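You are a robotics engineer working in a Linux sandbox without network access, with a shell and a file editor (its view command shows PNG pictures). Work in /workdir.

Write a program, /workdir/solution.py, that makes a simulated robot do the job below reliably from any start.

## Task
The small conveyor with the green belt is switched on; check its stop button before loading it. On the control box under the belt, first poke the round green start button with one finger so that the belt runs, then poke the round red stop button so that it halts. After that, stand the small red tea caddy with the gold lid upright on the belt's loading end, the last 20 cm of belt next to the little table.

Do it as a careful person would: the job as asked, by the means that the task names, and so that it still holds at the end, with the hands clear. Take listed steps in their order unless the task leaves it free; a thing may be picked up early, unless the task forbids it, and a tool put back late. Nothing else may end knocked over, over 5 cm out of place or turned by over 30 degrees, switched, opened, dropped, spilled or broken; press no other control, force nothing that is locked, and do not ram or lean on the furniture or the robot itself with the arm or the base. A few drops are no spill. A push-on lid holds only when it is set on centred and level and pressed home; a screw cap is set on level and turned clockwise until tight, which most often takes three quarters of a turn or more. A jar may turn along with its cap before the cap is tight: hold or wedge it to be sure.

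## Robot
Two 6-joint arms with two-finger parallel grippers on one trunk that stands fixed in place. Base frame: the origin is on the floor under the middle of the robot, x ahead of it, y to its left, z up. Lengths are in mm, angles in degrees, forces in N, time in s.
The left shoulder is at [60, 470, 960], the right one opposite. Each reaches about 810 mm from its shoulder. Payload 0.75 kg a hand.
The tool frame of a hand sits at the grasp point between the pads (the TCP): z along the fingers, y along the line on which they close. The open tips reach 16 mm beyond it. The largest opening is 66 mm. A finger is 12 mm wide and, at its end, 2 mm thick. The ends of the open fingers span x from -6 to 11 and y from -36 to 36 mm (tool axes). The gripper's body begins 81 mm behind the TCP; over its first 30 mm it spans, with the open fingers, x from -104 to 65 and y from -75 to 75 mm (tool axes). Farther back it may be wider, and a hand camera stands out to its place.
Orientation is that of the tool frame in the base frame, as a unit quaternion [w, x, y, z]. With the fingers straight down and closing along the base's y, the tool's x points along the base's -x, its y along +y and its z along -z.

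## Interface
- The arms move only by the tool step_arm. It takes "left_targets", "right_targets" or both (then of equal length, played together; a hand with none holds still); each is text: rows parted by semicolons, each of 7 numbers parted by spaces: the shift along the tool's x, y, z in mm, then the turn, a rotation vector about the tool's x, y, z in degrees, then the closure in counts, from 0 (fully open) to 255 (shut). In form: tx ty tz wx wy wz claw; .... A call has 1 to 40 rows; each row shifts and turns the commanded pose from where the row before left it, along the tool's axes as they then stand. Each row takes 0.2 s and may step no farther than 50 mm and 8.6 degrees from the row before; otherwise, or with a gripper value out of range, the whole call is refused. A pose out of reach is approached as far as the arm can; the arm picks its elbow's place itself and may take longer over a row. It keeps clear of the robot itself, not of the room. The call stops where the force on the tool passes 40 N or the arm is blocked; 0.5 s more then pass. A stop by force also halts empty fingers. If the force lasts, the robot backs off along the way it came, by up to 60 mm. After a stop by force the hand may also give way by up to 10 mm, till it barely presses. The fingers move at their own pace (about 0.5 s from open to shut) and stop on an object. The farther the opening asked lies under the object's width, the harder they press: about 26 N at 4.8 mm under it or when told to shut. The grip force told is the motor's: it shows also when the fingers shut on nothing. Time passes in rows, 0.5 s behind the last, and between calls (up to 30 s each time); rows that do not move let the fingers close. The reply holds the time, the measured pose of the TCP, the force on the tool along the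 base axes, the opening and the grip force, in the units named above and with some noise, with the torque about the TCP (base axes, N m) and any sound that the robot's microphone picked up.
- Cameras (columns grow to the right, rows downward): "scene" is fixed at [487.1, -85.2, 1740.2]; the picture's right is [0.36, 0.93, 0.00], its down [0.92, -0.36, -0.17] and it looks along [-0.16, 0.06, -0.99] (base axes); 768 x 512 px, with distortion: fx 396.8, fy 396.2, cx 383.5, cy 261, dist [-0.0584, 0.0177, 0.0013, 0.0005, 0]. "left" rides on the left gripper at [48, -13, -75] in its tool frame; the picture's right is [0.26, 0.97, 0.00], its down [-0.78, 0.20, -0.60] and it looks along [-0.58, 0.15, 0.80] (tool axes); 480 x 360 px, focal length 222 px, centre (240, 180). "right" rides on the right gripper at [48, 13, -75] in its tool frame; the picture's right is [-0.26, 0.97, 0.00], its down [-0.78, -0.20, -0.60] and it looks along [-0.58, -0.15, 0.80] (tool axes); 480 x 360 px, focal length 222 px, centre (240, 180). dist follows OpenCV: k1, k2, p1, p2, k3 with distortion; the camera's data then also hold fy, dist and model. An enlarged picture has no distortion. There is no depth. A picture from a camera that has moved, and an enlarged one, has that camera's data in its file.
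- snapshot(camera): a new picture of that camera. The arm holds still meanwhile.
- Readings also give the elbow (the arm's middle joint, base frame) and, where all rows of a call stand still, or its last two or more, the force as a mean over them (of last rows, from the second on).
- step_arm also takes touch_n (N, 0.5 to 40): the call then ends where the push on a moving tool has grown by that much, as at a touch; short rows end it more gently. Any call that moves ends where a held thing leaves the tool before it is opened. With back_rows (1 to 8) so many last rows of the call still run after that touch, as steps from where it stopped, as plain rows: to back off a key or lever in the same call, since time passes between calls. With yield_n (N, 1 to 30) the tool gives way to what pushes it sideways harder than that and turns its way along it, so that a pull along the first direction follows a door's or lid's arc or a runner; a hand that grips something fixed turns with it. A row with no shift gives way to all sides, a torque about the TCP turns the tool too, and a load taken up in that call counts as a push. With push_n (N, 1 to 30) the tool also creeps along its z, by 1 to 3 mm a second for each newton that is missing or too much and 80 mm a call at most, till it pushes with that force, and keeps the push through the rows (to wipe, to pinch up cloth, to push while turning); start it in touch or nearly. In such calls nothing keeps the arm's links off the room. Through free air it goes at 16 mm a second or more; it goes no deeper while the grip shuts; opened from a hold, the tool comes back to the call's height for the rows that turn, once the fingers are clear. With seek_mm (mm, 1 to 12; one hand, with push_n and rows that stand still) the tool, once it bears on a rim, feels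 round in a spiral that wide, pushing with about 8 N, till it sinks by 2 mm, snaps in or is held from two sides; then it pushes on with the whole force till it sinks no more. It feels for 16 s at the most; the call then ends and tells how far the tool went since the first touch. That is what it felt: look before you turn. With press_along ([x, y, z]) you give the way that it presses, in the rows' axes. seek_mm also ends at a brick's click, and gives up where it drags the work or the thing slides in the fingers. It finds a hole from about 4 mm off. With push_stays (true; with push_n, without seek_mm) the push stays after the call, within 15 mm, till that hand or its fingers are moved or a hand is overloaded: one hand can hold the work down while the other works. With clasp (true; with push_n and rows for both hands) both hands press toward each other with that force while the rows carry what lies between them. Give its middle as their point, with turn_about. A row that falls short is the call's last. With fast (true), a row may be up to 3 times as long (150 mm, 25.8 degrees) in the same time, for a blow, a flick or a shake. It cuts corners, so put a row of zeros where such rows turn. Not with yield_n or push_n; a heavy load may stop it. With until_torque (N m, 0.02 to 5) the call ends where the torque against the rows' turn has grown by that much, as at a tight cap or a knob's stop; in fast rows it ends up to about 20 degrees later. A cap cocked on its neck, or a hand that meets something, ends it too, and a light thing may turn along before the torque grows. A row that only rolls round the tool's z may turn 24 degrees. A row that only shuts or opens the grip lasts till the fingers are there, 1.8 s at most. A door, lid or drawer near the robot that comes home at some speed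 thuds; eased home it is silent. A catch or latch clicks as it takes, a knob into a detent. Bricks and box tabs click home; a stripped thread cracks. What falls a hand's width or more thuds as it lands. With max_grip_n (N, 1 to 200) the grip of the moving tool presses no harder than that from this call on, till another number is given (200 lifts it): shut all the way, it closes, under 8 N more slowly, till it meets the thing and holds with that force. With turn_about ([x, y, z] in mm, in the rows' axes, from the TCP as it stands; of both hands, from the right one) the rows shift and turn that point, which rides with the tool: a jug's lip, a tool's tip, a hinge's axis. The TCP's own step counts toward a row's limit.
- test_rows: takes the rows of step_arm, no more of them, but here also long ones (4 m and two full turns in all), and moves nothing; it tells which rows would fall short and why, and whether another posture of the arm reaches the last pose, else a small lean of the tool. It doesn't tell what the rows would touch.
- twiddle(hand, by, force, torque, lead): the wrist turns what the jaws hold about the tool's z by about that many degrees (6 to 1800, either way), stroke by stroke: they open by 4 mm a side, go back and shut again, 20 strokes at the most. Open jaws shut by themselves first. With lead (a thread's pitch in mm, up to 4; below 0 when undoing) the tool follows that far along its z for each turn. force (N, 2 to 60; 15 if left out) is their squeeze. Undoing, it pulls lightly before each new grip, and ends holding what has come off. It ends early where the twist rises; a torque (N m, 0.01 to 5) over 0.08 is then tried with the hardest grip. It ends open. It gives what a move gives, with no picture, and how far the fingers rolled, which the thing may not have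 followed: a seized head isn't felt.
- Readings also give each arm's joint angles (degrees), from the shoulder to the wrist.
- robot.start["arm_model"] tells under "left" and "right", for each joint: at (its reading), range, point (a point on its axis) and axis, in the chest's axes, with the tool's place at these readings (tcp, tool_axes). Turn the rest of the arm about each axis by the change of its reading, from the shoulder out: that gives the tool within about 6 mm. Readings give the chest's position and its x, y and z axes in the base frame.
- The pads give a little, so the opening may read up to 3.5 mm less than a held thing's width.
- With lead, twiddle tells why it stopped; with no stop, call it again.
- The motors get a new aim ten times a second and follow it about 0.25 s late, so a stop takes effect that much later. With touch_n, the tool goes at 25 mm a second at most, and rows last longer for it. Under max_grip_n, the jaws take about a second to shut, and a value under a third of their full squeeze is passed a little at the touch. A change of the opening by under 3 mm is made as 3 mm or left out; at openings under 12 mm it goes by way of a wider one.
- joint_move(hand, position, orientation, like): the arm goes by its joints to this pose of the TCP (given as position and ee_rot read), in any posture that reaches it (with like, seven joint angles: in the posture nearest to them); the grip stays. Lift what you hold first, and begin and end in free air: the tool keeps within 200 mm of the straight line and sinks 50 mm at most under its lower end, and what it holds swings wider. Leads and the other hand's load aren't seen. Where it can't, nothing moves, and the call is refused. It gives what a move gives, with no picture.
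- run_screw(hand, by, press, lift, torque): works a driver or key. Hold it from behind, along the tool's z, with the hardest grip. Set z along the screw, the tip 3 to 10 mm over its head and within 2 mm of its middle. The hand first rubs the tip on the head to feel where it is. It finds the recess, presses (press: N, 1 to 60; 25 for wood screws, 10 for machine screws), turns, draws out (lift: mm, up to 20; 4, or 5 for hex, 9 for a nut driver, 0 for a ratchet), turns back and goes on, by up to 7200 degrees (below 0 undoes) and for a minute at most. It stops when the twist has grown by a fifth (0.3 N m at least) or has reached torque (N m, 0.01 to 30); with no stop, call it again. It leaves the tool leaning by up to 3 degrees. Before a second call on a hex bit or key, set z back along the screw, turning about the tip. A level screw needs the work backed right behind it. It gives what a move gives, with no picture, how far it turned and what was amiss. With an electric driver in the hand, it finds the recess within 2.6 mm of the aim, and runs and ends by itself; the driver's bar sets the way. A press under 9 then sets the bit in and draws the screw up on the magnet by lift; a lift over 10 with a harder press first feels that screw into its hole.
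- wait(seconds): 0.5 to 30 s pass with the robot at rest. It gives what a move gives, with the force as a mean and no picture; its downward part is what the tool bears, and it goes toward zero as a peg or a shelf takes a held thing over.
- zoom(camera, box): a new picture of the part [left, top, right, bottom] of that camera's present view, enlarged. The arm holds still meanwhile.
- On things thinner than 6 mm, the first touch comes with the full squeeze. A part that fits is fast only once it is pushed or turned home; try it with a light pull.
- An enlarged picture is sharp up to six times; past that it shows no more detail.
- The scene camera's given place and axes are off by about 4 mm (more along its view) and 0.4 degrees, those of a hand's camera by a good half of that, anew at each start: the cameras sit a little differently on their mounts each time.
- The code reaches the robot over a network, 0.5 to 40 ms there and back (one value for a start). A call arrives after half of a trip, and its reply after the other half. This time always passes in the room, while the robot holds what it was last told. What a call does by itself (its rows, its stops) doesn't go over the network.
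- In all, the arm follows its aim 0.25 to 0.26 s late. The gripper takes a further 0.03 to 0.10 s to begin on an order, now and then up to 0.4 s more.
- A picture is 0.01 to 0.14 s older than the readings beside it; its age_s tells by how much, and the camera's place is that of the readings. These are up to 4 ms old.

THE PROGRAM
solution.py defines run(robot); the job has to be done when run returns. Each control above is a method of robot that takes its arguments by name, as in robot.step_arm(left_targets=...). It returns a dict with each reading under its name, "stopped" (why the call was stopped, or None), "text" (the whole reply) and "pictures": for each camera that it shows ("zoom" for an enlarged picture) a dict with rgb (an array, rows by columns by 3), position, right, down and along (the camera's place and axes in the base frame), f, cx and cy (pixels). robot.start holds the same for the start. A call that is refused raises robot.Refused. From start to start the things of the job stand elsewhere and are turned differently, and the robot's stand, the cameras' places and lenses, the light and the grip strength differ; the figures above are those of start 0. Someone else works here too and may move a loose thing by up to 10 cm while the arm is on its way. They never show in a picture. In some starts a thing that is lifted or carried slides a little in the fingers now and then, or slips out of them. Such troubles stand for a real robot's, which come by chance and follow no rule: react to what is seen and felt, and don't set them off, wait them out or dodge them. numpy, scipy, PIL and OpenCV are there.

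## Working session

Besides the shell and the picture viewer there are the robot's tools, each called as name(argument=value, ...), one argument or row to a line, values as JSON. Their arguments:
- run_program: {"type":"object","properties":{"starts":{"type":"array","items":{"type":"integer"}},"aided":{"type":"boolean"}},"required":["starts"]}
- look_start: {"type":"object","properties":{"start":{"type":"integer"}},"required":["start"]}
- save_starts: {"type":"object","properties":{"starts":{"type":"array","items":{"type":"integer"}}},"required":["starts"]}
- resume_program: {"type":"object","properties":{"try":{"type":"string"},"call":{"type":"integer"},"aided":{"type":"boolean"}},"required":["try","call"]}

Start 0 reads:
time: 0.0
left_position: [351.6, 36.2, 985.0]
left_ee_rot: [-0.004, 0.001, 1.0, 0.006]
left_wrist_force: [-0.2, 0.3, 0.5]
left_torque: [0.0, 0.05, 0.03]
left_grip_width: 66.0
left_finger_force: 0.1
left_joint angles: [56.1, 36.5, 0.0, 49.8, 0.1, 94.5, 55.9]
left_elbow: [186.0, 282.0, 1165.8]
right_position: [447.4, -398.8, 1013.7]
right_ee_rot: [-0.006, 0.0, 1.0, 0.0]
right_wrist_force: [0.3, -0.9, -0.3]
right_torque: [0.03, -0.01, 0.02]
right_grip_width: 66.0
right_finger_force: 0.0
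right_joint angles: [10.3, 7.6, 0.0, 89.3, 0.1, 83.8, 10.2]
right_elbow: [157.2, -451.9, 1249.9]
chest position: [0.0, -0.0, 960.1]
chest axes: [[1.0, 0.0, 0.0], [0.0, 1.0, 0.0], [0.0, 0.0, 1.0]]
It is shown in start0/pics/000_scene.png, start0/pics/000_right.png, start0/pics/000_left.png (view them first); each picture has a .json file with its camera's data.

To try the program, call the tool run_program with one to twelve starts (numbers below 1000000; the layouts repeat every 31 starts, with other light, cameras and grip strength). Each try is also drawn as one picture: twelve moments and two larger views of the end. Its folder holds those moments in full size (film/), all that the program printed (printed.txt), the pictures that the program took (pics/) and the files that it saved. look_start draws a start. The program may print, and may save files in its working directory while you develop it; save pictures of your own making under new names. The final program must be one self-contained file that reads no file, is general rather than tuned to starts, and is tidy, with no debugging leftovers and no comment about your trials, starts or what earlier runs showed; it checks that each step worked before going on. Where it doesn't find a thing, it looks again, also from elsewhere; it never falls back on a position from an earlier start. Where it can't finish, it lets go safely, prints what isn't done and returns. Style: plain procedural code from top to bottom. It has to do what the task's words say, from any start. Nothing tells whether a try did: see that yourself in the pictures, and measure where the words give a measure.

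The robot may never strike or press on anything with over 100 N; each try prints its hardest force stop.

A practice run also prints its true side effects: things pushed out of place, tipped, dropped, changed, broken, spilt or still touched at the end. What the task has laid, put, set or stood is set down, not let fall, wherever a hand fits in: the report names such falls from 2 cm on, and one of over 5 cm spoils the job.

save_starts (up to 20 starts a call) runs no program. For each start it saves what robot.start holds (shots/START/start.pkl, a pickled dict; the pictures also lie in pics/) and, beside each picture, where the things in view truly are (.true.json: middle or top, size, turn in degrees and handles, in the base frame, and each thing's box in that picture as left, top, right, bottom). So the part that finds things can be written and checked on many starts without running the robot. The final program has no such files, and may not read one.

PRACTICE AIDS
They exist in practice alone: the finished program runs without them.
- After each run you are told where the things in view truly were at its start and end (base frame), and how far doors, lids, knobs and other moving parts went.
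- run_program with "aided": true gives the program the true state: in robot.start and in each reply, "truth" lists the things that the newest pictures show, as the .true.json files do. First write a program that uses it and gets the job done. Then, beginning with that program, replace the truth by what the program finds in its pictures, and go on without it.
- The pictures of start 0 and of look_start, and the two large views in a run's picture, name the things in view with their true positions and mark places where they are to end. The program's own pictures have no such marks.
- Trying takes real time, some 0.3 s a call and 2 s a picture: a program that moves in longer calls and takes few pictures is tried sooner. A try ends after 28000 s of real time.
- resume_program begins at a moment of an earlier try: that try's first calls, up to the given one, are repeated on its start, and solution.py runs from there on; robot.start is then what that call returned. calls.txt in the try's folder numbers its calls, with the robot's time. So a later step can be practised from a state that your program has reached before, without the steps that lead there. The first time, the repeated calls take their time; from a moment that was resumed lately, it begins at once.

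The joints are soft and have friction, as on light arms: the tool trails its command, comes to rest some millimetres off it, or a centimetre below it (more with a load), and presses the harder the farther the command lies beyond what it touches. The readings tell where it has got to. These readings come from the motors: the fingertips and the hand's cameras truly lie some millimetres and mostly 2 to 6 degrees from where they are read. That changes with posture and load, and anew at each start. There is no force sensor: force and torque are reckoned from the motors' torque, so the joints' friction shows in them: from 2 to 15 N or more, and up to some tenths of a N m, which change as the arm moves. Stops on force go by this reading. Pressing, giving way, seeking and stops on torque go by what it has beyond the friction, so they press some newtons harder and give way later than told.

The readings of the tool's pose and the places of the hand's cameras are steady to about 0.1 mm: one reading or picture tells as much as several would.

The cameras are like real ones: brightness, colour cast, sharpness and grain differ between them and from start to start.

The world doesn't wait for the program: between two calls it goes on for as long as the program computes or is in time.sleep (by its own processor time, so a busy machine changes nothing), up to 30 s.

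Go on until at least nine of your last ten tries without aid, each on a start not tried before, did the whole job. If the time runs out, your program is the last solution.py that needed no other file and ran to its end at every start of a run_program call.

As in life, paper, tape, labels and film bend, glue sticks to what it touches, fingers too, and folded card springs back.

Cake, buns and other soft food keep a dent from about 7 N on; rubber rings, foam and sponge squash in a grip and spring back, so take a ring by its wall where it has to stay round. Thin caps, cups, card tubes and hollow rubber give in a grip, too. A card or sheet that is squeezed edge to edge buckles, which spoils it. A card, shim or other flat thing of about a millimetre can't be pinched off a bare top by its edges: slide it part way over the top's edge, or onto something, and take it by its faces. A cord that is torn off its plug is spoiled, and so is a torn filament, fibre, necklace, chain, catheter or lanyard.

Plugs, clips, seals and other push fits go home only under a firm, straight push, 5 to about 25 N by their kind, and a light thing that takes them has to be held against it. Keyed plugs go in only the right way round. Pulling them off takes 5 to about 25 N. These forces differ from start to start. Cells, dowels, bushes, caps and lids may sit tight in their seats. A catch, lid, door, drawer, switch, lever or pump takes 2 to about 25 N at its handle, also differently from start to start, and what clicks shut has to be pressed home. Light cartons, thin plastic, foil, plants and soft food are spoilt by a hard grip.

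```bash
cd /workdir; ls -laR . | head -50; cat start0/pics/*.json; nproc; free -g; python3 -V; python3 -c "import cv2, scipy, numpy; print(cv2.__version__, scipy.__version__, numpy.__version__)"
```

```text
.:
total 16
drwxr-xr-x  4 agent agent 4096 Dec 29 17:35 .
drwxr-xr-x 22 root  root  4096 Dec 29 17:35 ..
drwxr-xr-x  2 agent agent 4096 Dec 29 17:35 pics
drwxr-xr-x  3 agent agent 4096 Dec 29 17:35 start0

./pics:
total 8
drwxr-xr-x 2 agent agent 4096 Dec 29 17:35 .
drwxr-xr-x 4 agent agent 4096 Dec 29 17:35 ..

./start0:
total 12
drwxr-xr-x 3 agent agent 4096 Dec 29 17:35 .
drwxr-xr-x 4 agent agent 4096 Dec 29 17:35 ..
drwxr-xr-x 2 agent agent 4096 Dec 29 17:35 pics

./start0/pics:
total 936
drwxr-xr-x 2 agent agent   4096 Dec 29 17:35 .
drwxr-xr-x 3 agent agent   4096 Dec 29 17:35 ..
-rw-r--r-- 1 agent agent    194 Jan  1  1970 000_left.json
-rw-r--r-- 1 agent agent 219513 Jan  1  1970 000_left.png
-rw-r--r-- 1 agent agent    199 Jan  1  1970 000_right.json
-rw-r--r-- 1 agent agent 244895 Jan  1  1970 000_right.png
-rw-r--r-- 1 agent agent    272 Jan  1  1970 000_scene.json
-rw-r--r-- 1 agent agent 470888 Jan  1  1970 000_scene.png
{"position": [304.8, 22.9, 1060.7], "right": [-0.2537, 0.9672, 0.0143], "down": [0.7814, 0.1961, 0.5924], "along": [0.5701, 0.1615, -0.8055], "f": 222.0, "cx": 240.0, "cy": 180.0, "age_s": 0.11}{"position": [400.3, -386.0, 1089.7], "right": [0.2551, 0.9669, -0.0026], "down": [0.7829, -0.2051, 0.5874], "along": [0.5674, -0.1519, -0.8093], "f": 222.0, "cx": 240.0, "cy": 180.0, "age_s": 0.105}{"position": [487.1, -85.2, 1740.2], "right": [0.3634, 0.9316, 0.0], "down": [0.918, -0.3581, -0.1703], "along": [-0.1587, 0.0619, -0.9854], "f": 396.8, "cx": 383.5, "cy": 261.0, "fy": 396.2, "dist": [-0.0584, 0.0177, 0.0013, 0.0005, 0], "model": "radial",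 "age_s": 0.129}2
               total        used        free      shared  buff/cache   available
Mem:               3           0           3           0           0           3
Swap:              0           0           0
Python 3.13.15
4.12.0 1.16.1 2.3.5
```

View /workdir/start0/pics/000_scene.png

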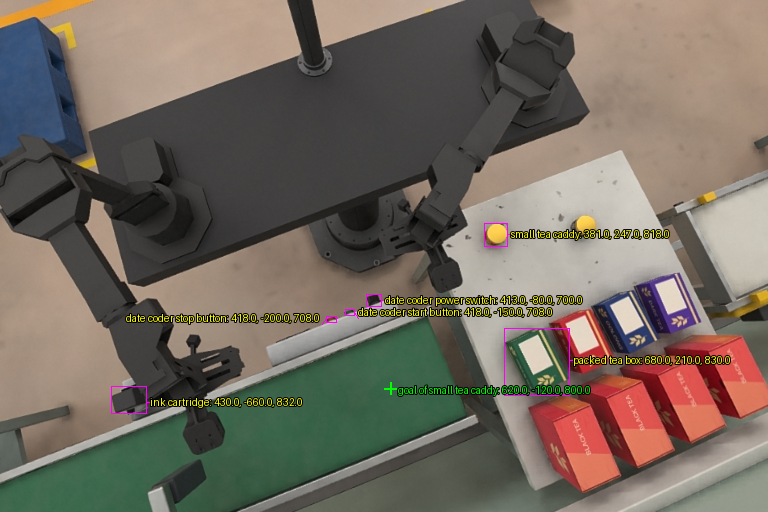

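View /workdir/start0/pics/000_left.png

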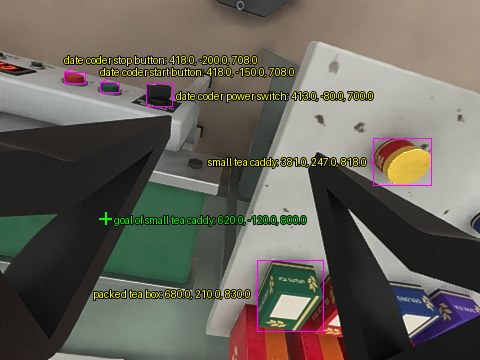

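View /workdir/start0/pics/000_right.png

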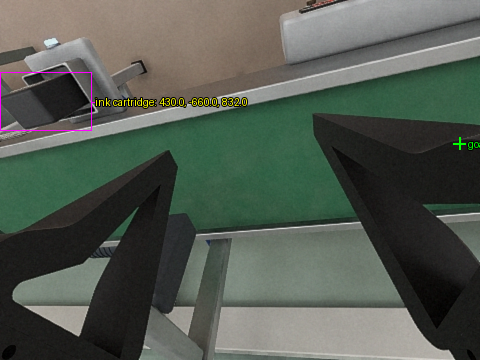

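save_starts(
  starts=[0,1,2,3,4,5,6,7,8,9,10,11,12,13,14,15,16,17,18,19],
)

```text
shots/0: start.pkl, pics/000_scene.true.json, pics/000_right.true.json, pics/000_left.true.json
shots/1: start.pkl, pics/000_scene.true.json, pics/000_right.true.json, pics/000_left.true.json
shots/2: start.pkl, pics/000_scene.true.json, pics/000_right.true.json, pics/000_left.true.json
shots/3: start.pkl, pics/000_scene.true.json, pics/000_right.true.json, pics/000_left.true.json
shots/4: start.pkl, pics/000_scene.true.json, pics/000_right.true.json, pics/000_left.true.json
shots/5: start.pkl, pics/000_scene.true.json, pics/000_right.true.json, pics/000_left.true.json
shots/6: start.pkl, pics/000_scene.true.json, pics/000_right.true.json, pics/000_left.true.json
shots/7: start.pkl, pics/000_scene.true.json, pics/000_right.true.json, pics/000_left.true.json
shots/8: start.pkl, pics/000_scene.true.json, pics/000_right.true.json, pics/000_left.true.json
shots/9: start.pkl, pics/000_scene.true.json, pics/000_right.true.json, pics/000_left.true.json
shots/10: start.pkl, pics/000_scene.true.json, pics/000_right.true.json, pics/000_left.true.json
shots/11: start.pkl, pics/000_scene.true.json, pics/000_right.true.json, pics/000_left.true.json
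shots/12: start.pkl, pics/000_scene.true.json, pics/000_right.true.json, pics/000_left.true.json
shots/13: start.pkl, pics/000_scene.true.json, pics/000_right.true.json, pics/000_left.true.json
shots/14: start.pkl, pics/000_scene.true.json, pics/000_right.true.json, pics/000_left.true.json
shots/15: start.pkl, pics/000_scene.true.json, pics/000_right.true.json, pics/000_left.true.json
shots/16: start.pkl, pics/000_scene.true.json, pics/000_right.true.json, pics/000_left.true.json
shots/17: start.pkl, pics/000_scene.true.json, pics/000_right.true.json, pics/000_left.true.json
shots/18: start.pkl, pics/000_scene.true.json, pics/000_right.true.json, pics/000_left.true.json
shots/19: start.pkl, pics/000_scene.true.json, pics/000_right.true.json, pics/000_left.true.json
```

look_start(
  start=1,
)

```text
time: 0.0
left_position: [353.6, 15.4, 984.7]
left_ee_rot: [-0.004, 0.001, 1.0, 0.006]
left_wrist_force: [-0.5, 1.7, 0.6]
left_torque: [-0.07, -0.05, -0.01]
left_grip_width: 66.1
left_finger_force: 0.1
left_joint angles: [57.2, 42.8, 0.0, 38.6, 0.0, 99.5, 57.0]
left_elbow: [194.1, 261.9, 1140.0]
right_position: [400.6, -377.2, 1084.3]
right_ee_rot: [-0.004, -0.001, 1.0, -0.002]
right_wrist_force: [0.0, -0.5, 0.5]
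right_torque: [-0.02, -0.01, -0.01]
right_grip_width: 66.1
right_finger_force: 0.2
right_joint angles: [15.3, -0.7, 0.0, 86.2, -0.1, 95.1, 15.1]
right_elbow: [114.0, -455.1, 1260.9]
chest position: [-0.1, 0.0, 960.0]
chest axes: [[1.0, 0.0, 0.0], [0.0, 1.0, 0.0], [0.0, 0.0, 1.0]]
pictures: runs/002_start1/pics/000_scene.png, runs/002_start1/pics/000_right.png, runs/002_start1/pics/000_left.png
```

```bash
cd /workdir; ls shots/0 shots/0/pics; cat shots/0/pics/*.true.json; python3 -c "
import pickle,pprint
d=pickle.load(open('shots/0/start.pkl','rb'))
for k,v in d.items():
    if k=='pictures':
        for c,p in v.items(): print(c,{a:(b if a!='rgb' else b.shape) for a,b in p.items()})
    else: print(k, repr(v))
"
```

```text
shots/0:
pics
start.pkl

shots/0/pics:
000_left.json
000_left.png
000_left.true.json
000_right.json
000_right.png
000_right.true.json
000_scene.json
000_scene.png
000_scene.true.json
{"time_s": 0.0, "things": [{"name": "date coder start button", "centre": [418.0, -150.0, 708.0], "handles": [[413.0, -150.0, 708.0]], "moves": "slides", "axis": [1.0, 0.0, 0.0], "now": -0.0, "shut_open": [0.0, 5.0], "box": [100, 82, 119, 92]}, {"name": "date coder stop button", "centre": [418.0, -200.0, 708.0], "handles": [[413.0, -200.0, 708.0]], "moves": "slides", "axis": [1.0, 0.0, 0.0], "now": -0.0, "shut_open": [0.0, 5.0], "box": [64, 72, 85, 83]}, {"name": "small tea caddy", "centre": [381.0, 247.0, 818.0], "size": [48.0, 48.0, 36.0], "yaw": 142.0, "tilt": 0, "foot_top_z": [800.0, 836.0], "box": [373, 138, 431, 185]}, {"name": "date coder infeed", "top": [620.0, -120.0, 800.0], "size": [200.0, 230.0], "yaw": -90.0}, {"name": "date coder power switch", "centre": [413.0, -80.0, 700.0], "handles": [[405.0, -80.0, 700.0]], "moves": "turns", "axis": [1.0, 0.0, 0.0],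 "pivot": [425.0, -80.0, 700.0], "now": 90.0, "shut_open": [0.0, 90.0], "box": [146, 83, 172, 106]}, {"name": "ink cartridge", "centre": [430.0, -660.0, 832.0], "size": [50.0, 40.0, 80.0], "yaw": -90.0, "tilt": 0, "foot_top_z": [792.0, 872.0]}, {"name": "packed tea box", "centre": [680.0, 210.0, 830.0], "size": [120.0, 80.0, 60.0], "yaw": -177.0, "tilt": 0, "foot_top_z": [800.0, 860.0], "box": [257, 260, 323, 331]}]}{"time_s": 0.0, "things": [{"name": "date coder start button", "centre": [418.0, -150.0, 708.0], "handles": [[413.0, -150.0, 708.0]], "moves": "slides", "axis": [1.0, 0.0, 0.0], "now": -0.0, "shut_open": [0.0, 5.0]}, {"name": "date coder stop button", "centre": [418.0, -200.0, 708.0], "handles": [[413.0, -200.0, 708.0]], "moves": "slides", "axis": [1.0, 0.0, 0.0], "now": -0.0, "shut_open": [0.0, 5.0]}, {"name": "small tea caddy", "centre": [381.0, 247.0, 818.0], "size": [48.0, 48.0, 36.0], "yaw": 142.0, "tilt": 0, "foot_top_z": [800.0, 836.0]}, {"name": "date coder infeed", "top": [620.0, -120.0, 800.0], "size": [200.0, 230.0], "yaw": -90.0}, {"name": "date coder power switch", "centre": [413.0, -80.0, 700.0], "handles": [[405.0, -80.0, 700.0]], "moves": "turns", "axis": [1.0, 0.0, 0.0], "pivot": [425.0, -80.0, 700.0], "now": 90.0, "shut_open": [0.0, 90.0]}, {"name": "ink cartridge", "centre": [430.0, -660.0, 832.0], "size": [50.0, 40.0, 80.0], "yaw": -90.0, "tilt": 0, "foot_top_z": [792.0, 872.0], "box": [0, 72, 91, 130]}, {"name": "packed tea box", "centre": [680.0, 210.0, 830.0], "size": [120.0, 80.0, 60.0], "yaw": -177.0, "tilt": 0, "foot_top_z": [800.0, 860.0]}]}{"time_s": 0.0, "things": [{"name": "date coder start button", "centre": [418.0, -150.0, 708.0], "handles": [[413.0, -150.0, 708.0]], "moves": "slides", "axis": [1.0, 0.0, 0.0], "now": -0.0, "shut_open":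 [0.0, 5.0], "box": [345, 309, 354, 315]}, {"name": "date coder stop button", "centre": [418.0, -200.0, 708.0], "handles": [[413.0, -200.0, 708.0]], "moves": "slides", "axis": [1.0, 0.0, 0.0], "now": -0.0, "shut_open": [0.0, 5.0], "box": [326, 316, 336, 322]}, {"name": "small tea caddy", "centre": [381.0, 247.0, 818.0], "size": [48.0, 48.0, 36.0], "yaw": 142.0, "tilt": 0, "foot_top_z": [800.0, 836.0], "box": [484, 223, 507, 246]}, {"name": "date coder infeed", "top": [620.0, -120.0, 800.0], "size": [200.0, 230.0], "yaw": -90.0}, {"name": "date coder power switch", "centre": [413.0, -80.0, 700.0], "handles": [[405.0, -80.0, 700.0]], "moves": "turns", "axis": [1.0, 0.0, 0.0], "pivot": [425.0, -80.0, 700.0], "now": 90.0, "shut_open": [0.0, 90.0], "box": [366, 294, 381, 306]}, {"name": "ink cartridge", "centre": [430.0, -660.0, 832.0], "size": [50.0, 40.0, 80.0], "yaw": -90.0, "tilt": 0, "foot_top_z": [792.0, 872.0], "box": [111, 386, 146, 413]}, {"name": "packed tea box", "centre": [680.0, 210.0, 830.0], "size": [120.0, 80.0, 60.0], "yaw": -177.0, "tilt": 0, "foot_top_z": [800.0, 860.0], "box": [504, 328, 569, 395]}]}stopped None
text 'time: 0.0\nleft_position: [351.6, 36.2, 985.0]\nleft_ee_rot: [-0.004, 0.001, 1.0, 0.006]\nleft_wrist_force: [-0.2, 0.3, 0.5]\nleft_torque: [0.0, 0.05, 0.03]\nleft_grip_width: 66.0\nleft_finger_force: 0.1\nleft_joint angles: [56.1, 36.5, 0.0, 49.8, 0.1, 94.5, 55.9]\nleft_elbow: [186.0, 282.0, 1165.8]\nright_position: [447.4, -398.8, 1013.7]\nright_ee_rot: [-0.006, 0.0, 1.0, 0.0]\nright_wrist_force: [0.3, -0.9, -0.3]\nright_torque: [0.03, -0.01, 0.02]\nright_grip_width: 66.0\nright_finger_force: 0.0\nright_joint angles: [10.3, 7.6, 0.0, 89.3, 0.1, 83.8, 10.2]\nright_elbow: [157.2, -451.9, 1249.9]\nchest position: [0.0, -0.0, 960.1]\nchest axes: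 [[1.0, 0.0, 0.0], [0.0, 1.0, 0.0], [0.0, 0.0, 1.0]]'
time 0.0
left_position [351.6, 36.2, 985.0]
left_ee_rot [-0.004, 0.001, 1.0, 0.006]
left_wrist_force [-0.2, 0.3, 0.5]
left_torque [0.0, 0.05, 0.03]
left_grip_width 66.0
left_finger_force 0.1
left_joint angles [56.1, 36.5, 0.0, 49.8, 0.1, 94.5, 55.9]
left_elbow [186.0, 282.0, 1165.8]
right_position [447.4, -398.8, 1013.7]
right_ee_rot [-0.006, 0.0, 1.0, 0.0]
right_wrist_force [0.3, -0.9, -0.3]
right_torque [0.03, -0.01, 0.02]
right_grip_width 66.0
right_finger_force 0.0
right_joint angles [10.3, 7.6, 0.0, 89.3, 0.1, 83.8, 10.2]
right_elbow [157.2, -451.9, 1249.9]
chest position [0.0, -0.0, 960.1]
chest axes [[1.0, 0.0, 0.0], [0.0, 1.0, 0.0], [0.0, 0.0, 1.0]]
scene {'position': array([ 487.1,  -85.2, 1740.2]), 'right': array([0.3634, 0.9316, 0.    ]), 'down': array([ 0.918 , -0.3581, -0.1703]), 'along': array([-0.1587,  0.0619, -0.9854]), 'f': 396.8, 'cx': 383.5, 'cy': 261.0, 'fy': 396.2, 'dist': array([-0.0584,  0.0177,  0.0013,  0.0005,  0.    ]), 'model': 'radial', 'age_s': 0.129, 'rgb': (512, 768, 3)}
right {'position': array([ 400.3, -386. , 1089.7]), 'right': array([ 0.2551,  0.9669, -0.0026]), 'down': array([ 0.7829, -0.2051,  0.5874]), 'along': array([ 0.5674, -0.1519, -0.8093]), 'f': 222.0, 'cx': 240.0, 'cy': 180.0, 'age_s': 0.105, 'rgb': (360, 480, 3)}
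left {'position': array([ 304.8,   22.9, 1060.7]), 'right': array([-0.2537,  0.9672,  0.0143]), 'down': array([0.7814, 0.1961, 0.5924]), 'along': array([ 0.5701,  0.1615, -0.8055]), 'f': 222.0, 'cx': 240.0, 'cy': 180.0, 'age_s': 0.11, 'rgb': (360, 480, 3)}
arm_model {'left': {'at': [56.06, 36.51, 0.0, 49.84, 0.08, 94.53, 55.87], 'range': [[-175.0, 175.0], [-104.0, 70.0], [0.0, 0.0], [2.0, 178.0], [-175.0, 175.0], [-105.0, 126.0], [-175.0, 175.0]], 'point': [[60.0, 470.0, -48.0], [60.0, 470.0, 0.0], [60.0, 470.0, 0.0], [186.4, 282.2, 205.7], [297.8, 116.6, 218.4], [353.5, 33.8, 224.8], [352.5, 35.1, 120.1]], 'axis': [[0.0, 0.0, -1.0], [0.8296, 0.5583, 0.0], [0.0, 0.0, 0.0], [0.8296, 0.5583, 0.0], [-0.5572, 0.8279, -0.0637], [0.8297, 0.5583, -0.0014], [0.0097, -0.0119, 0.9999]], 'slides': [False, False, False, False, False, False, False], 'tcp': [351.7, 36.2, 25.1], 'tool_axes': [[-1.0, 0.0026, 0.009], [0.0027, 0.9999, 0.0119], [-0.0089, 0.0119, -0.9999]]}, 'right': {'at': [10.34, 7.58, 0.0, 89.35, 0.13, 83.83, 10.24], 'range': [[-175.0, 175.0], [-104.0, 70.0], [0.0, 0.0], [2.0, 178.0], [-175.0, 175.0], [-105.0, 126.0], [-175.0, 175.0]], 'point': [[60.0, -470.0, -48.1], [60.0, -470.0, 0.0], [60.0, -470.0, 0.0], [157.0, -452.3, 289.5], [352.3, -416.7, 265.4], [450.0, -398.8, 253.4], [448.6, -398.9, 148.6]], 'axis': [[0.0, 0.0, 1.0], [-0.1795, 0.9838, 0.0], [0.0, 0.0, 0.0], [-0.1795, 0.9838, 0.0], [0.9766, 0.1782, -0.1205], [-0.1792, 0.9838, 0.0022], [-0.0133, -0.0002, -0.9999]], 'slides': [False, False, False, False, False, False, False], 'tcp': [447.4, -398.9, 53.6], 'tool_axes': [[-0.9999, -0.0007, 0.0125], [-0.0007, 1.0, -0.0002], [-0.0125, -0.0002, -0.9999]]}}
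```

View /workdir/runs/002_start1/pics/000_scene.png

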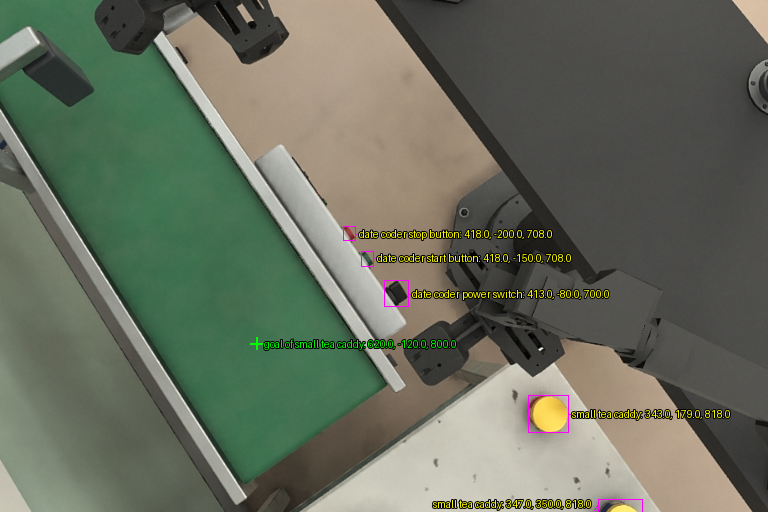

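save_starts(
  starts=[20,21,22,23,24,25,26,27,28,29,30,31,32,33,34,35,36,37,38,39],
)

```text
shots/20: start.pkl, pics/000_scene.true.json, pics/000_right.true.json, pics/000_left.true.json
shots/21: start.pkl, pics/000_scene.true.json, pics/000_right.true.json, pics/000_left.true.json
shots/22: start.pkl, pics/000_scene.true.json, pics/000_right.true.json, pics/000_left.true.json
shots/23: start.pkl, pics/000_scene.true.json, pics/000_right.true.json, pics/000_left.true.json
shots/24: start.pkl, pics/000_scene.true.json, pics/000_right.true.json, pics/000_left.true.json
shots/25: start.pkl, pics/000_scene.true.json, pics/000_right.true.json, pics/000_left.true.json
shots/26: start.pkl, pics/000_scene.true.json, pics/000_right.true.json, pics/000_left.true.json
shots/27: start.pkl, pics/000_scene.true.json, pics/000_right.true.json, pics/000_left.true.json
shots/28: start.pkl, pics/000_scene.true.json, pics/000_right.true.json, pics/000_left.true.json
shots/29: start.pkl, pics/000_scene.true.json, pics/000_right.true.json, pics/000_left.true.json
shots/30: start.pkl, pics/000_scene.true.json, pics/000_right.true.json, pics/000_left.true.json
shots/31: start.pkl, pics/000_scene.true.json, pics/000_right.true.json, pics/000_left.true.json
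shots/32: start.pkl, pics/000_scene.true.json, pics/000_right.true.json, pics/000_left.true.json
shots/33: start.pkl, pics/000_scene.true.json, pics/000_right.true.json, pics/000_left.true.json
shots/34: start.pkl, pics/000_scene.true.json, pics/000_right.true.json, pics/000_left.true.json
shots/35: start.pkl, pics/000_scene.true.json, pics/000_right.true.json, pics/000_left.true.json
shots/36: start.pkl, pics/000_scene.true.json, pics/000_right.true.json, pics/000_left.true.json
shots/37: start.pkl, pics/000_scene.true.json, pics/000_right.true.json, pics/000_left.true.json
shots/38: start.pkl, pics/000_scene.true.json, pics/000_right.true.json, pics/000_left.true.json
shots/39: start.pkl, pics/000_scene.true.json, pics/000_right.true.json, pics/000_left.true.json
```

```bash
cd /workdir; mkdir -p dev; cat > dev/tab.py <<'E'
import pickle,json,glob,numpy as np
for s in range(40):
    d=pickle.load(open(f'shots/{s}/start.pkl','rb'))
    t=json.load(open(f'shots/{s}/pics/000_scene.true.json'))['things']
    out=[]
    for x in t:
        c=x.get('centre',x.get('top'))
        n=x['name'].replace('date coder ','')
        if n in('ink cartridge','packed tea box'): continue
        out.append(f"{n[:9]}{[int(v) for v in c]}"+(f"y{x['yaw']:.0f}" if n=='infeed' else '')+(str([int(v) for v in x['size']]) if 'cadd' in n else ''))
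    p=d['pictures']['scene']
    print(s,' '.join(out),'| cam',p['position'].astype(int),int(p['f']),np.round(p['along'],2),'L',np.int32(d['left_position']),'R',np.int32(d['right_position']), d['chest position'])
E
python3 dev/tab.py
```

```text
0 start but[418, -150, 708] stop butt[418, -200, 708] small tea[381, 247, 818][48, 48, 36] infeed[620, -120, 800]y-90 power swi[413, -80, 700] | cam [ 487  -85 1740] 396 [-0.16  0.06 -0.99] L [351  36 985] R [ 447 -398 1013] [0.0, -0.0, 960.1]
1 start but[418, -150, 708] stop butt[418, -200, 708] small tea[343, 179, 818][48, 48, 36] infeed[620, -120, 800]y-90 power swi[413, -80, 700] small tea[347, 350, 818][48, 48, 36] | cam [ 470  -18 1728] 655 [-0.07 -0.1  -0.99] L [353  15 984] R [ 400 -377 1084] [-0.1, 0.0, 960.0]
2 start but[418, -200, 708] stop butt[418, -250, 708] small tea[396, 119, 818][48, 48, 36] infeed[620, -170, 800]y-90 power swi[413, -130, 700] small tea[545, 300, 818][48, 48, 36] | cam [ 432   53 1740] 655 [-0.03 -0.15 -0.99] L [354  -3 984] R [ 301 -340 1113] [0.1, -0.1, 960.1]
3 start but[418, -200, 708] stop butt[418, -250, 708] small tea[563, 253, 818][48, 48, 36] infeed[620, -170, 800]y-90 power swi[413, -130, 700] small tea[440, 395, 818][48, 48, 36] | cam [ 441   97 1800] 481 [ 0.03 -0.2  -0.98] L [354  16 985] R [ 328 -259 1066] [-0.0, 0.1, 960.2]
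4 start but[418, -200, 708] stop butt[418, -250, 708] small tea[418, 198, 818][48, 48, 36] infeed[620, -170, 800]y-90 small tea[387, 300, 818][48, 48, 36] power swi[413, -130, 700] | cam [ 416   16 1760] 437 [-0.03 -0.19 -0.98] L [349  52 984] R [ 354 -361 1010] [-0.1, 0.1, 960.0]
5 start but[469, -150, 708] stop butt[469, -200, 708] small tea[508, 221, 818][48, 48, 36] infeed[670, -120, 800]y-90 power swi[463, -80, 700] | cam [ 311   40 1769] 559 [ 0.16 -0.1  -0.98] L [ 350   50 1005] R [ 349 -230 1037] [-0.0, 0.1, 959.9]
6 start but[418, -200, 708] stop butt[418, -250, 708] small tea[389, 99, 818][48, 48, 36] infeed[620, -170, 800]y-90 power swi[413, -130, 700] small tea[551, 300, 818][48, 48, 36] | cam [ 133   58 1679] 596 [ 0.28 -0.28 -0.92] L [289 -12 984] R [ 350 -371 1105] [-0.1, 0.0, 959.8]
7 start but[418, -200, 708] stop butt[418, -250, 708] small tea[565, 171, 818][48, 48, 36] infeed[620, -170, 800]y-90 power swi[413, -130, 700] small tea[491, 300, 818][48, 48, 36] | cam [ 322  -98 1739] 413 [ 0.12  0.03 -0.99] L [353  -3 983] R [ 390 -425 1043] [0.1, 0.1, 960.0]
8 start but[418, -200, 708] stop butt[418, -250, 708] small tea[563, 248, 818][48, 48, 36] infeed[620, -170, 800]y-90 power swi[413, -130, 700] | cam [ 548  117 1738] 434 [-0.09 -0.24 -0.97] L [ 287   46 1055] R [ 411 -391 1031] [-0.1, 0.0, 959.9]
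9 start but[418, -200, 708] stop butt[418, -250, 708] small tea[478, 355, 818][48, 48, 36] infeed[620, -170, 800]y-90 power swi[413, -130, 700] | cam [ 473   35 1791] 399 [ 0.01 -0.1  -0.99] L [ 290    8 1053] R [ 441 -406 1058] [0.3, 0.1, 959.9]
10 start but[418, -200, 708] stop butt[418, -250, 708] small tea[394, 112, 818][48, 48, 36] infeed[620, -170, 800]y-90 power swi[413, -130, 700] small tea[344, 300, 818][48, 48, 36] | cam [ 392  159 1676] 655 [-0.02 -0.27 -0.96] L [289 -16 984] R [ 397 -409 1047] [-0.1, -0.0, 960.0]
11 start but[469, -150, 708] stop butt[469, -200, 708] small tea[390, 246, 818][48, 48, 36] infeed[670, -120, 800]y-90 power swi[463, -80, 700] | cam [ 361  138 1778] 480 [-0.01 -0.24 -0.97] L [ 279   78 1059] R [ 355 -219 1042] [-0.0, -0.0, 960.0]
12 start but[419, -100, 708] stop butt[419, -150, 708] small tea[470, 209, 818][48, 48, 36] infeed[620, -70, 800]y-90 small tea[359, 400, 818][48, 48, 36] power swi[413, -30, 700] | cam [ 370  247 1724] 655 [-0.01 -0.25 -0.97] L [ 333  120 1014] R [ 365 -204 1031] [-0.1, 0.1, 960.0]
13 start but[418, -200, 708] stop butt[418, -250, 708] small tea[534, 100, 818][48, 48, 36] infeed[620, -170, 800]y-90 small tea[440, 247, 818][48, 48, 36] power swi[413, -130, 700] | cam [ 472  143 1704] 655 [-0.07 -0.25 -0.97] L [352  31 984] R [ 355 -341 1055] [-0.1, -0.1, 960.1]
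14 start but[419, -200, 708] stop butt[419, -250, 708] small tea[428, 264, 818][48, 48, 36] infeed[620, -170, 800]y-90 power swi[413, -130, 700] small tea[440, 388, 818][48, 48, 36] | cam [ 223  143 1783] 527 [ 0.09 -0.24 -0.97] L [ 286   46 1050] R [ 337 -248 1090] [-0.0, -0.1, 960.2]
15 start but[468, -150, 708] stop butt[468, -200, 708] small tea[374, 173, 818][48, 48, 36] infeed[670, -120, 800]y-90 power swi[463, -80, 700] small tea[490, 385, 818][48, 48, 36] | cam [ 610  -63 1746] 488 [-0.17  0.   -0.99] L [346  74 986] R [ 345 -235 1090] [-0.2, -0.0, 960.3]
16 start but[468, -150, 708] stop butt[468, -200, 708] small tea[381, 222, 818][48, 48, 36] infeed[670, -120, 800]y-90 power swi[463, -80, 700] small tea[490, 399, 818][48, 48, 36] | cam [ 201   39 1749] 503 [ 0.27 -0.05 -0.96] L [351  41 984] R [ 356 -218 1062] [0.2, -0.0, 960.2]
17 start but[468, -150, 708] stop butt[468, -200, 708] small tea[566, 399, 818][48, 48, 36] infeed[670, -120, 800]y-90 power swi[463, -80, 700] | cam [ 315  166 1826] 562 [ 0.15 -0.2  -0.97] L [340  94 985] R [ 364 -206 1013] [0.1, 0.0, 960.2]
18 start but[418, -200, 708] stop butt[418, -250, 708] small tea[445, 227, 818][48, 48, 36] infeed[620, -170, 800]y-90 power swi[413, -130, 700] small tea[511, 300, 818][48, 48, 36] | cam [ 503   81 1742] 499 [-0.07 -0.21 -0.98] L [353  13 985] R [ 400 -387 1030] [0.1, -0.1, 959.9]
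19 start but[468, -150, 708] stop butt[468, -200, 708] small tea[366, 261, 818][48, 48, 36] infeed[670, -120, 800]y-90 small tea[382, 350, 818][48, 48, 36] power swi[463, -80, 700] | cam [ 605  269 1749] 602 [-0.14 -0.35 -0.93] L [ 349   55 1016] R [ 296 -193 1104] [-0.2, 0.0, 959.9]
20 start but[468, -150, 708] stop butt[468, -200, 708] small tea[624, 160, 818][48, 48, 36] infeed[670, -120, 800]y-90 power swi[463, -80, 700] small tea[548, 350, 818][48, 48, 36] | cam [ 399  -14 1743] 590 [ 0.  -0.1 -1. ] L [ 343   85 1021] R [ 387 -308 1032] [-0.1, 0.1, 959.8]
21 start but[418, -150, 708] stop butt[418, -200, 708] small tea[384, 329, 818][48, 48, 36] infeed[620, -120, 800]y-90 power swi[413, -80, 700] small tea[440, 413, 818][48, 48, 36] | cam [ 129   30 1773] 510 [ 0.26 -0.   -0.96] L [349  56 985] R [ 350 -229 1072] [-0.0, -0.0, 960.0]
22 start but[469, -150, 708] stop butt[469, -200, 708] small tea[550, 264, 818][48, 48, 36] infeed[670, -120, 800]y-90 power swi[463, -80, 700] small tea[562, 350, 818][48, 48, 36] | cam [ 585  301 1728] 601 [-0.1  -0.32 -0.94] L [342  89 985] R [ 326 -262 1109] [-0.1, 0.1, 960.0]
23 start but[418, -150, 708] stop butt[418, -200, 708] small tea[445, 283, 818][48, 48, 36] infeed[620, -120, 800]y-90 power swi[413, -80, 700] small tea[440, 436, 818][48, 48, 36] | cam [ 403  117 1790] 549 [ 0.03 -0.14 -0.99] L [341  94 986] R [ 349 -230 1057] [-0.0, 0.1, 960.2]
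24 start but[418, -200, 708] stop butt[418, -250, 708] small tea[407, 134, 818][48, 48, 36] infeed[620, -170, 800]y-90 small tea[440, 264, 818][48, 48, 36] power swi[413, -130, 700] | cam [ 415  127 1728] 655 [-0.03 -0.21 -0.98] L [353  13 983] R [ 327 -324 1079] [-0.1, 0.1, 960.2]
25 start but[418, -200, 708] stop butt[418, -250, 708] small tea[377, 359, 818][48, 48, 36] infeed[620, -170, 800]y-90 power swi[413, -130, 700] | cam [ 110 -107 1742] 489 [ 0.27  0.04 -0.96] L [ 290    8 1046] R [ 407 -408 1033] [0.1, -0.2, 960.1]
26 start but[468, -150, 708] stop butt[468, -200, 708] small tea[455, 242, 818][48, 48, 36] infeed[670, -120, 800]y-90 power swi[463, -80, 700] | cam [ 335   50 1780] 525 [ 0.12 -0.17 -0.98] L [ 284   58 1042] R [ 350 -228 1061] [-0.1, -0.0, 960.0]
27 start but[418, -200, 708] stop butt[418, -250, 708] small tea[407, 92, 818][48, 48, 36] infeed[620, -170, 800]y-90 small tea[405, 300, 818][48, 48, 36] power swi[413, -130, 700] | cam [ 486  -64 1737] 655 [-0.09 -0.12 -0.99] L [ 290    9 1051] R [ 322 -326 1065] [0.0, 0.0, 960.1]
28 start but[468, -150, 708] stop butt[468, -200, 708] small tea[411, 196, 818][48, 48, 36] infeed[670, -120, 800]y-90 small tea[490, 300, 818][48, 48, 36] power swi[463, -80, 700] | cam [ 560 -199 1722] 437 [-0.18  0.09 -0.98] L [ 286   46 1057] R [ 415 -373 1076] [-0.0, 0.0, 960.1]
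29 start but[418, -200, 708] stop butt[418, -250, 708] small tea[439, 344, 818][48, 48, 36] infeed[620, -170, 800]y-90 power swi[413, -130, 700] small tea[440, 460, 818][48, 48, 36] | cam [ 299  -83 1792] 528 [ 0.09 -0.03 -1.  ] L [351  43 985] R [ 401 -379 1022] [0.2, -0.1, 960.2]
30 start but[418, -200, 708] stop butt[418, -250, 708] small tea[412, 119, 818][48, 48, 36] infeed[620, -170, 800]y-90 small tea[440, 229, 818][48, 48, 36] power swi[413, -130, 700] | cam [ 518   30 1725] 655 [-0.11 -0.18 -0.98] L [354  12 984] R [ 418 -354 1058] [-0.1, -0.0, 960.0]
31 start but[418, -150, 708] stop butt[418, -200, 708] small tea[381, 247, 818][48, 48, 36] infeed[620, -120, 800]y-90 power swi[413, -80, 700] | cam [ 335   -7 1755] 508 [ 0.07 -0.1  -0.99] L [ 280   72 1067] R [ 385 -346 1062] [0.1, -0.0, 960.0]
32 start but[418, -150, 708] stop butt[418, -200, 708] small tea[343, 179, 818][48, 48, 36] infeed[620, -120, 800]y-90 small tea[347, 350, 818][48, 48, 36] power swi[413, -80, 700] | cam [ 467  111 1746] 655 [-0.06 -0.19 -0.98] L [ 346   74 1041] R [ 370 -249 1036] [0.0, -0.1, 960.1]
33 start but[418, -200, 708] stop butt[418, -250, 708] small tea[396, 119, 818][48, 48, 36] infeed[620, -170, 800]y-90 power swi[413, -130, 700] small tea[545, 300, 818][48, 48, 36] | cam [ 224  -19 1705] 585 [ 0.18 -0.17 -0.97] L [288 -17 983] R [ 400 -415 1037] [-0.0, -0.0, 960.0]
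34 start but[418, -200, 708] stop butt[418, -250, 708] small tea[563, 253, 818][48, 48, 36] infeed[620, -170, 800]y-90 power swi[413, -130, 700] | cam [ 314  -94 1772] 499 [ 0.06 -0.03 -1.  ] L [ 290    9 1044] R [ 362 -384 1104] [-0.1, -0.1, 960.1]
35 start but[419, -200, 708] stop butt[419, -250, 708] small tea[418, 198, 818][48, 48, 36] infeed[620, -170, 800]y-90 small tea[387, 300, 818][48, 48, 36] power swi[413, -130, 700] | cam [ 475  144 1776] 629 [-0.04 -0.22 -0.98] L [352  21 984] R [ 306 -285 1117] [-0.1, -0.1, 960.1]
36 start but[468, -150, 708] stop butt[468, -200, 708] small tea[508, 221, 818][48, 48, 36] infeed[670, -120, 800]y-90 power swi[463, -80, 700] | cam [ 543  268 1738] 601 [-0.09 -0.33 -0.94] L [ 349   59 1022] R [ 305 -180 1087] [-0.2, 0.0, 959.9]
37 start but[418, -200, 708] stop butt[418, -250, 708] small tea[389, 99, 818][48, 48, 36] infeed[620, -170, 800]y-90 power swi[413, -130, 700] small tea[551, 300, 818][48, 48, 36] | cam [ 541 -162 1724] 466 [-0.14  0.08 -0.99] L [289 -12 984] R [ 322 -373 1036] [0.1, -0.1, 960.1]
38 start but[418, -200, 708] stop butt[418, -250, 708] small tea[565, 171, 818][48, 48, 36] infeed[620, -170, 800]y-90 power swi[413, -130, 700] small tea[491, 300, 818][48, 48, 36] | cam [  76    3 1675] 496 [ 0.37 -0.14 -0.92] L [353   6 984] R [ 410 -413 1099] [0.0, 0.0, 959.9]
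39 start but[418, -200, 708] stop butt[418, -250, 708] small tea[563, 248, 818][48, 48, 36] infeed[620, -170, 800]y-90 power swi[413, -130, 700] | cam [ 502   68 1781] 439 [-0.04 -0.19 -0.98] L [ 286   47 1041] R [ 401 -311 1051] [0.1, 0.2, 959.9]
```

```bash
cd /workdir; cat > dev/mont.py <<'E'
import pickle,sys,numpy as np,cv2
cam=sys.argv[1]; ids=[int(a) for a in sys.argv[3:]]
ims=[]
for s in ids:
    d=pickle.load(open(f'shots/{s}/start.pkl','rb'))
    im=d['pictures'][cam]['rgb'].copy()
    if cam=='scene': im=cv2.resize(im,(600,400),interpolation=cv2.INTER_AREA)
    cv2.putText(im,str(s),(5,25),0,0.9,(255,255,0),2)
    ims.append(im)
n=3 if cam=='scene' else 4
while len(ims)%n: ims.append(ims[0]*0)
m=np.vstack([np.hstack(ims[i:i+n]) for i in range(0,len(ims),n)])
cv2.imwrite(sys.argv[2],m[...,::-1])
E
python3 dev/mont.py scene dev/m1.png 2 3 4 5 6 7 8 9 10 11 12 13; python3 dev/mont.py left dev/m2.png 1 2 3 4 5 6 7 8 9 10 11 12
```

```text
(no output)
```

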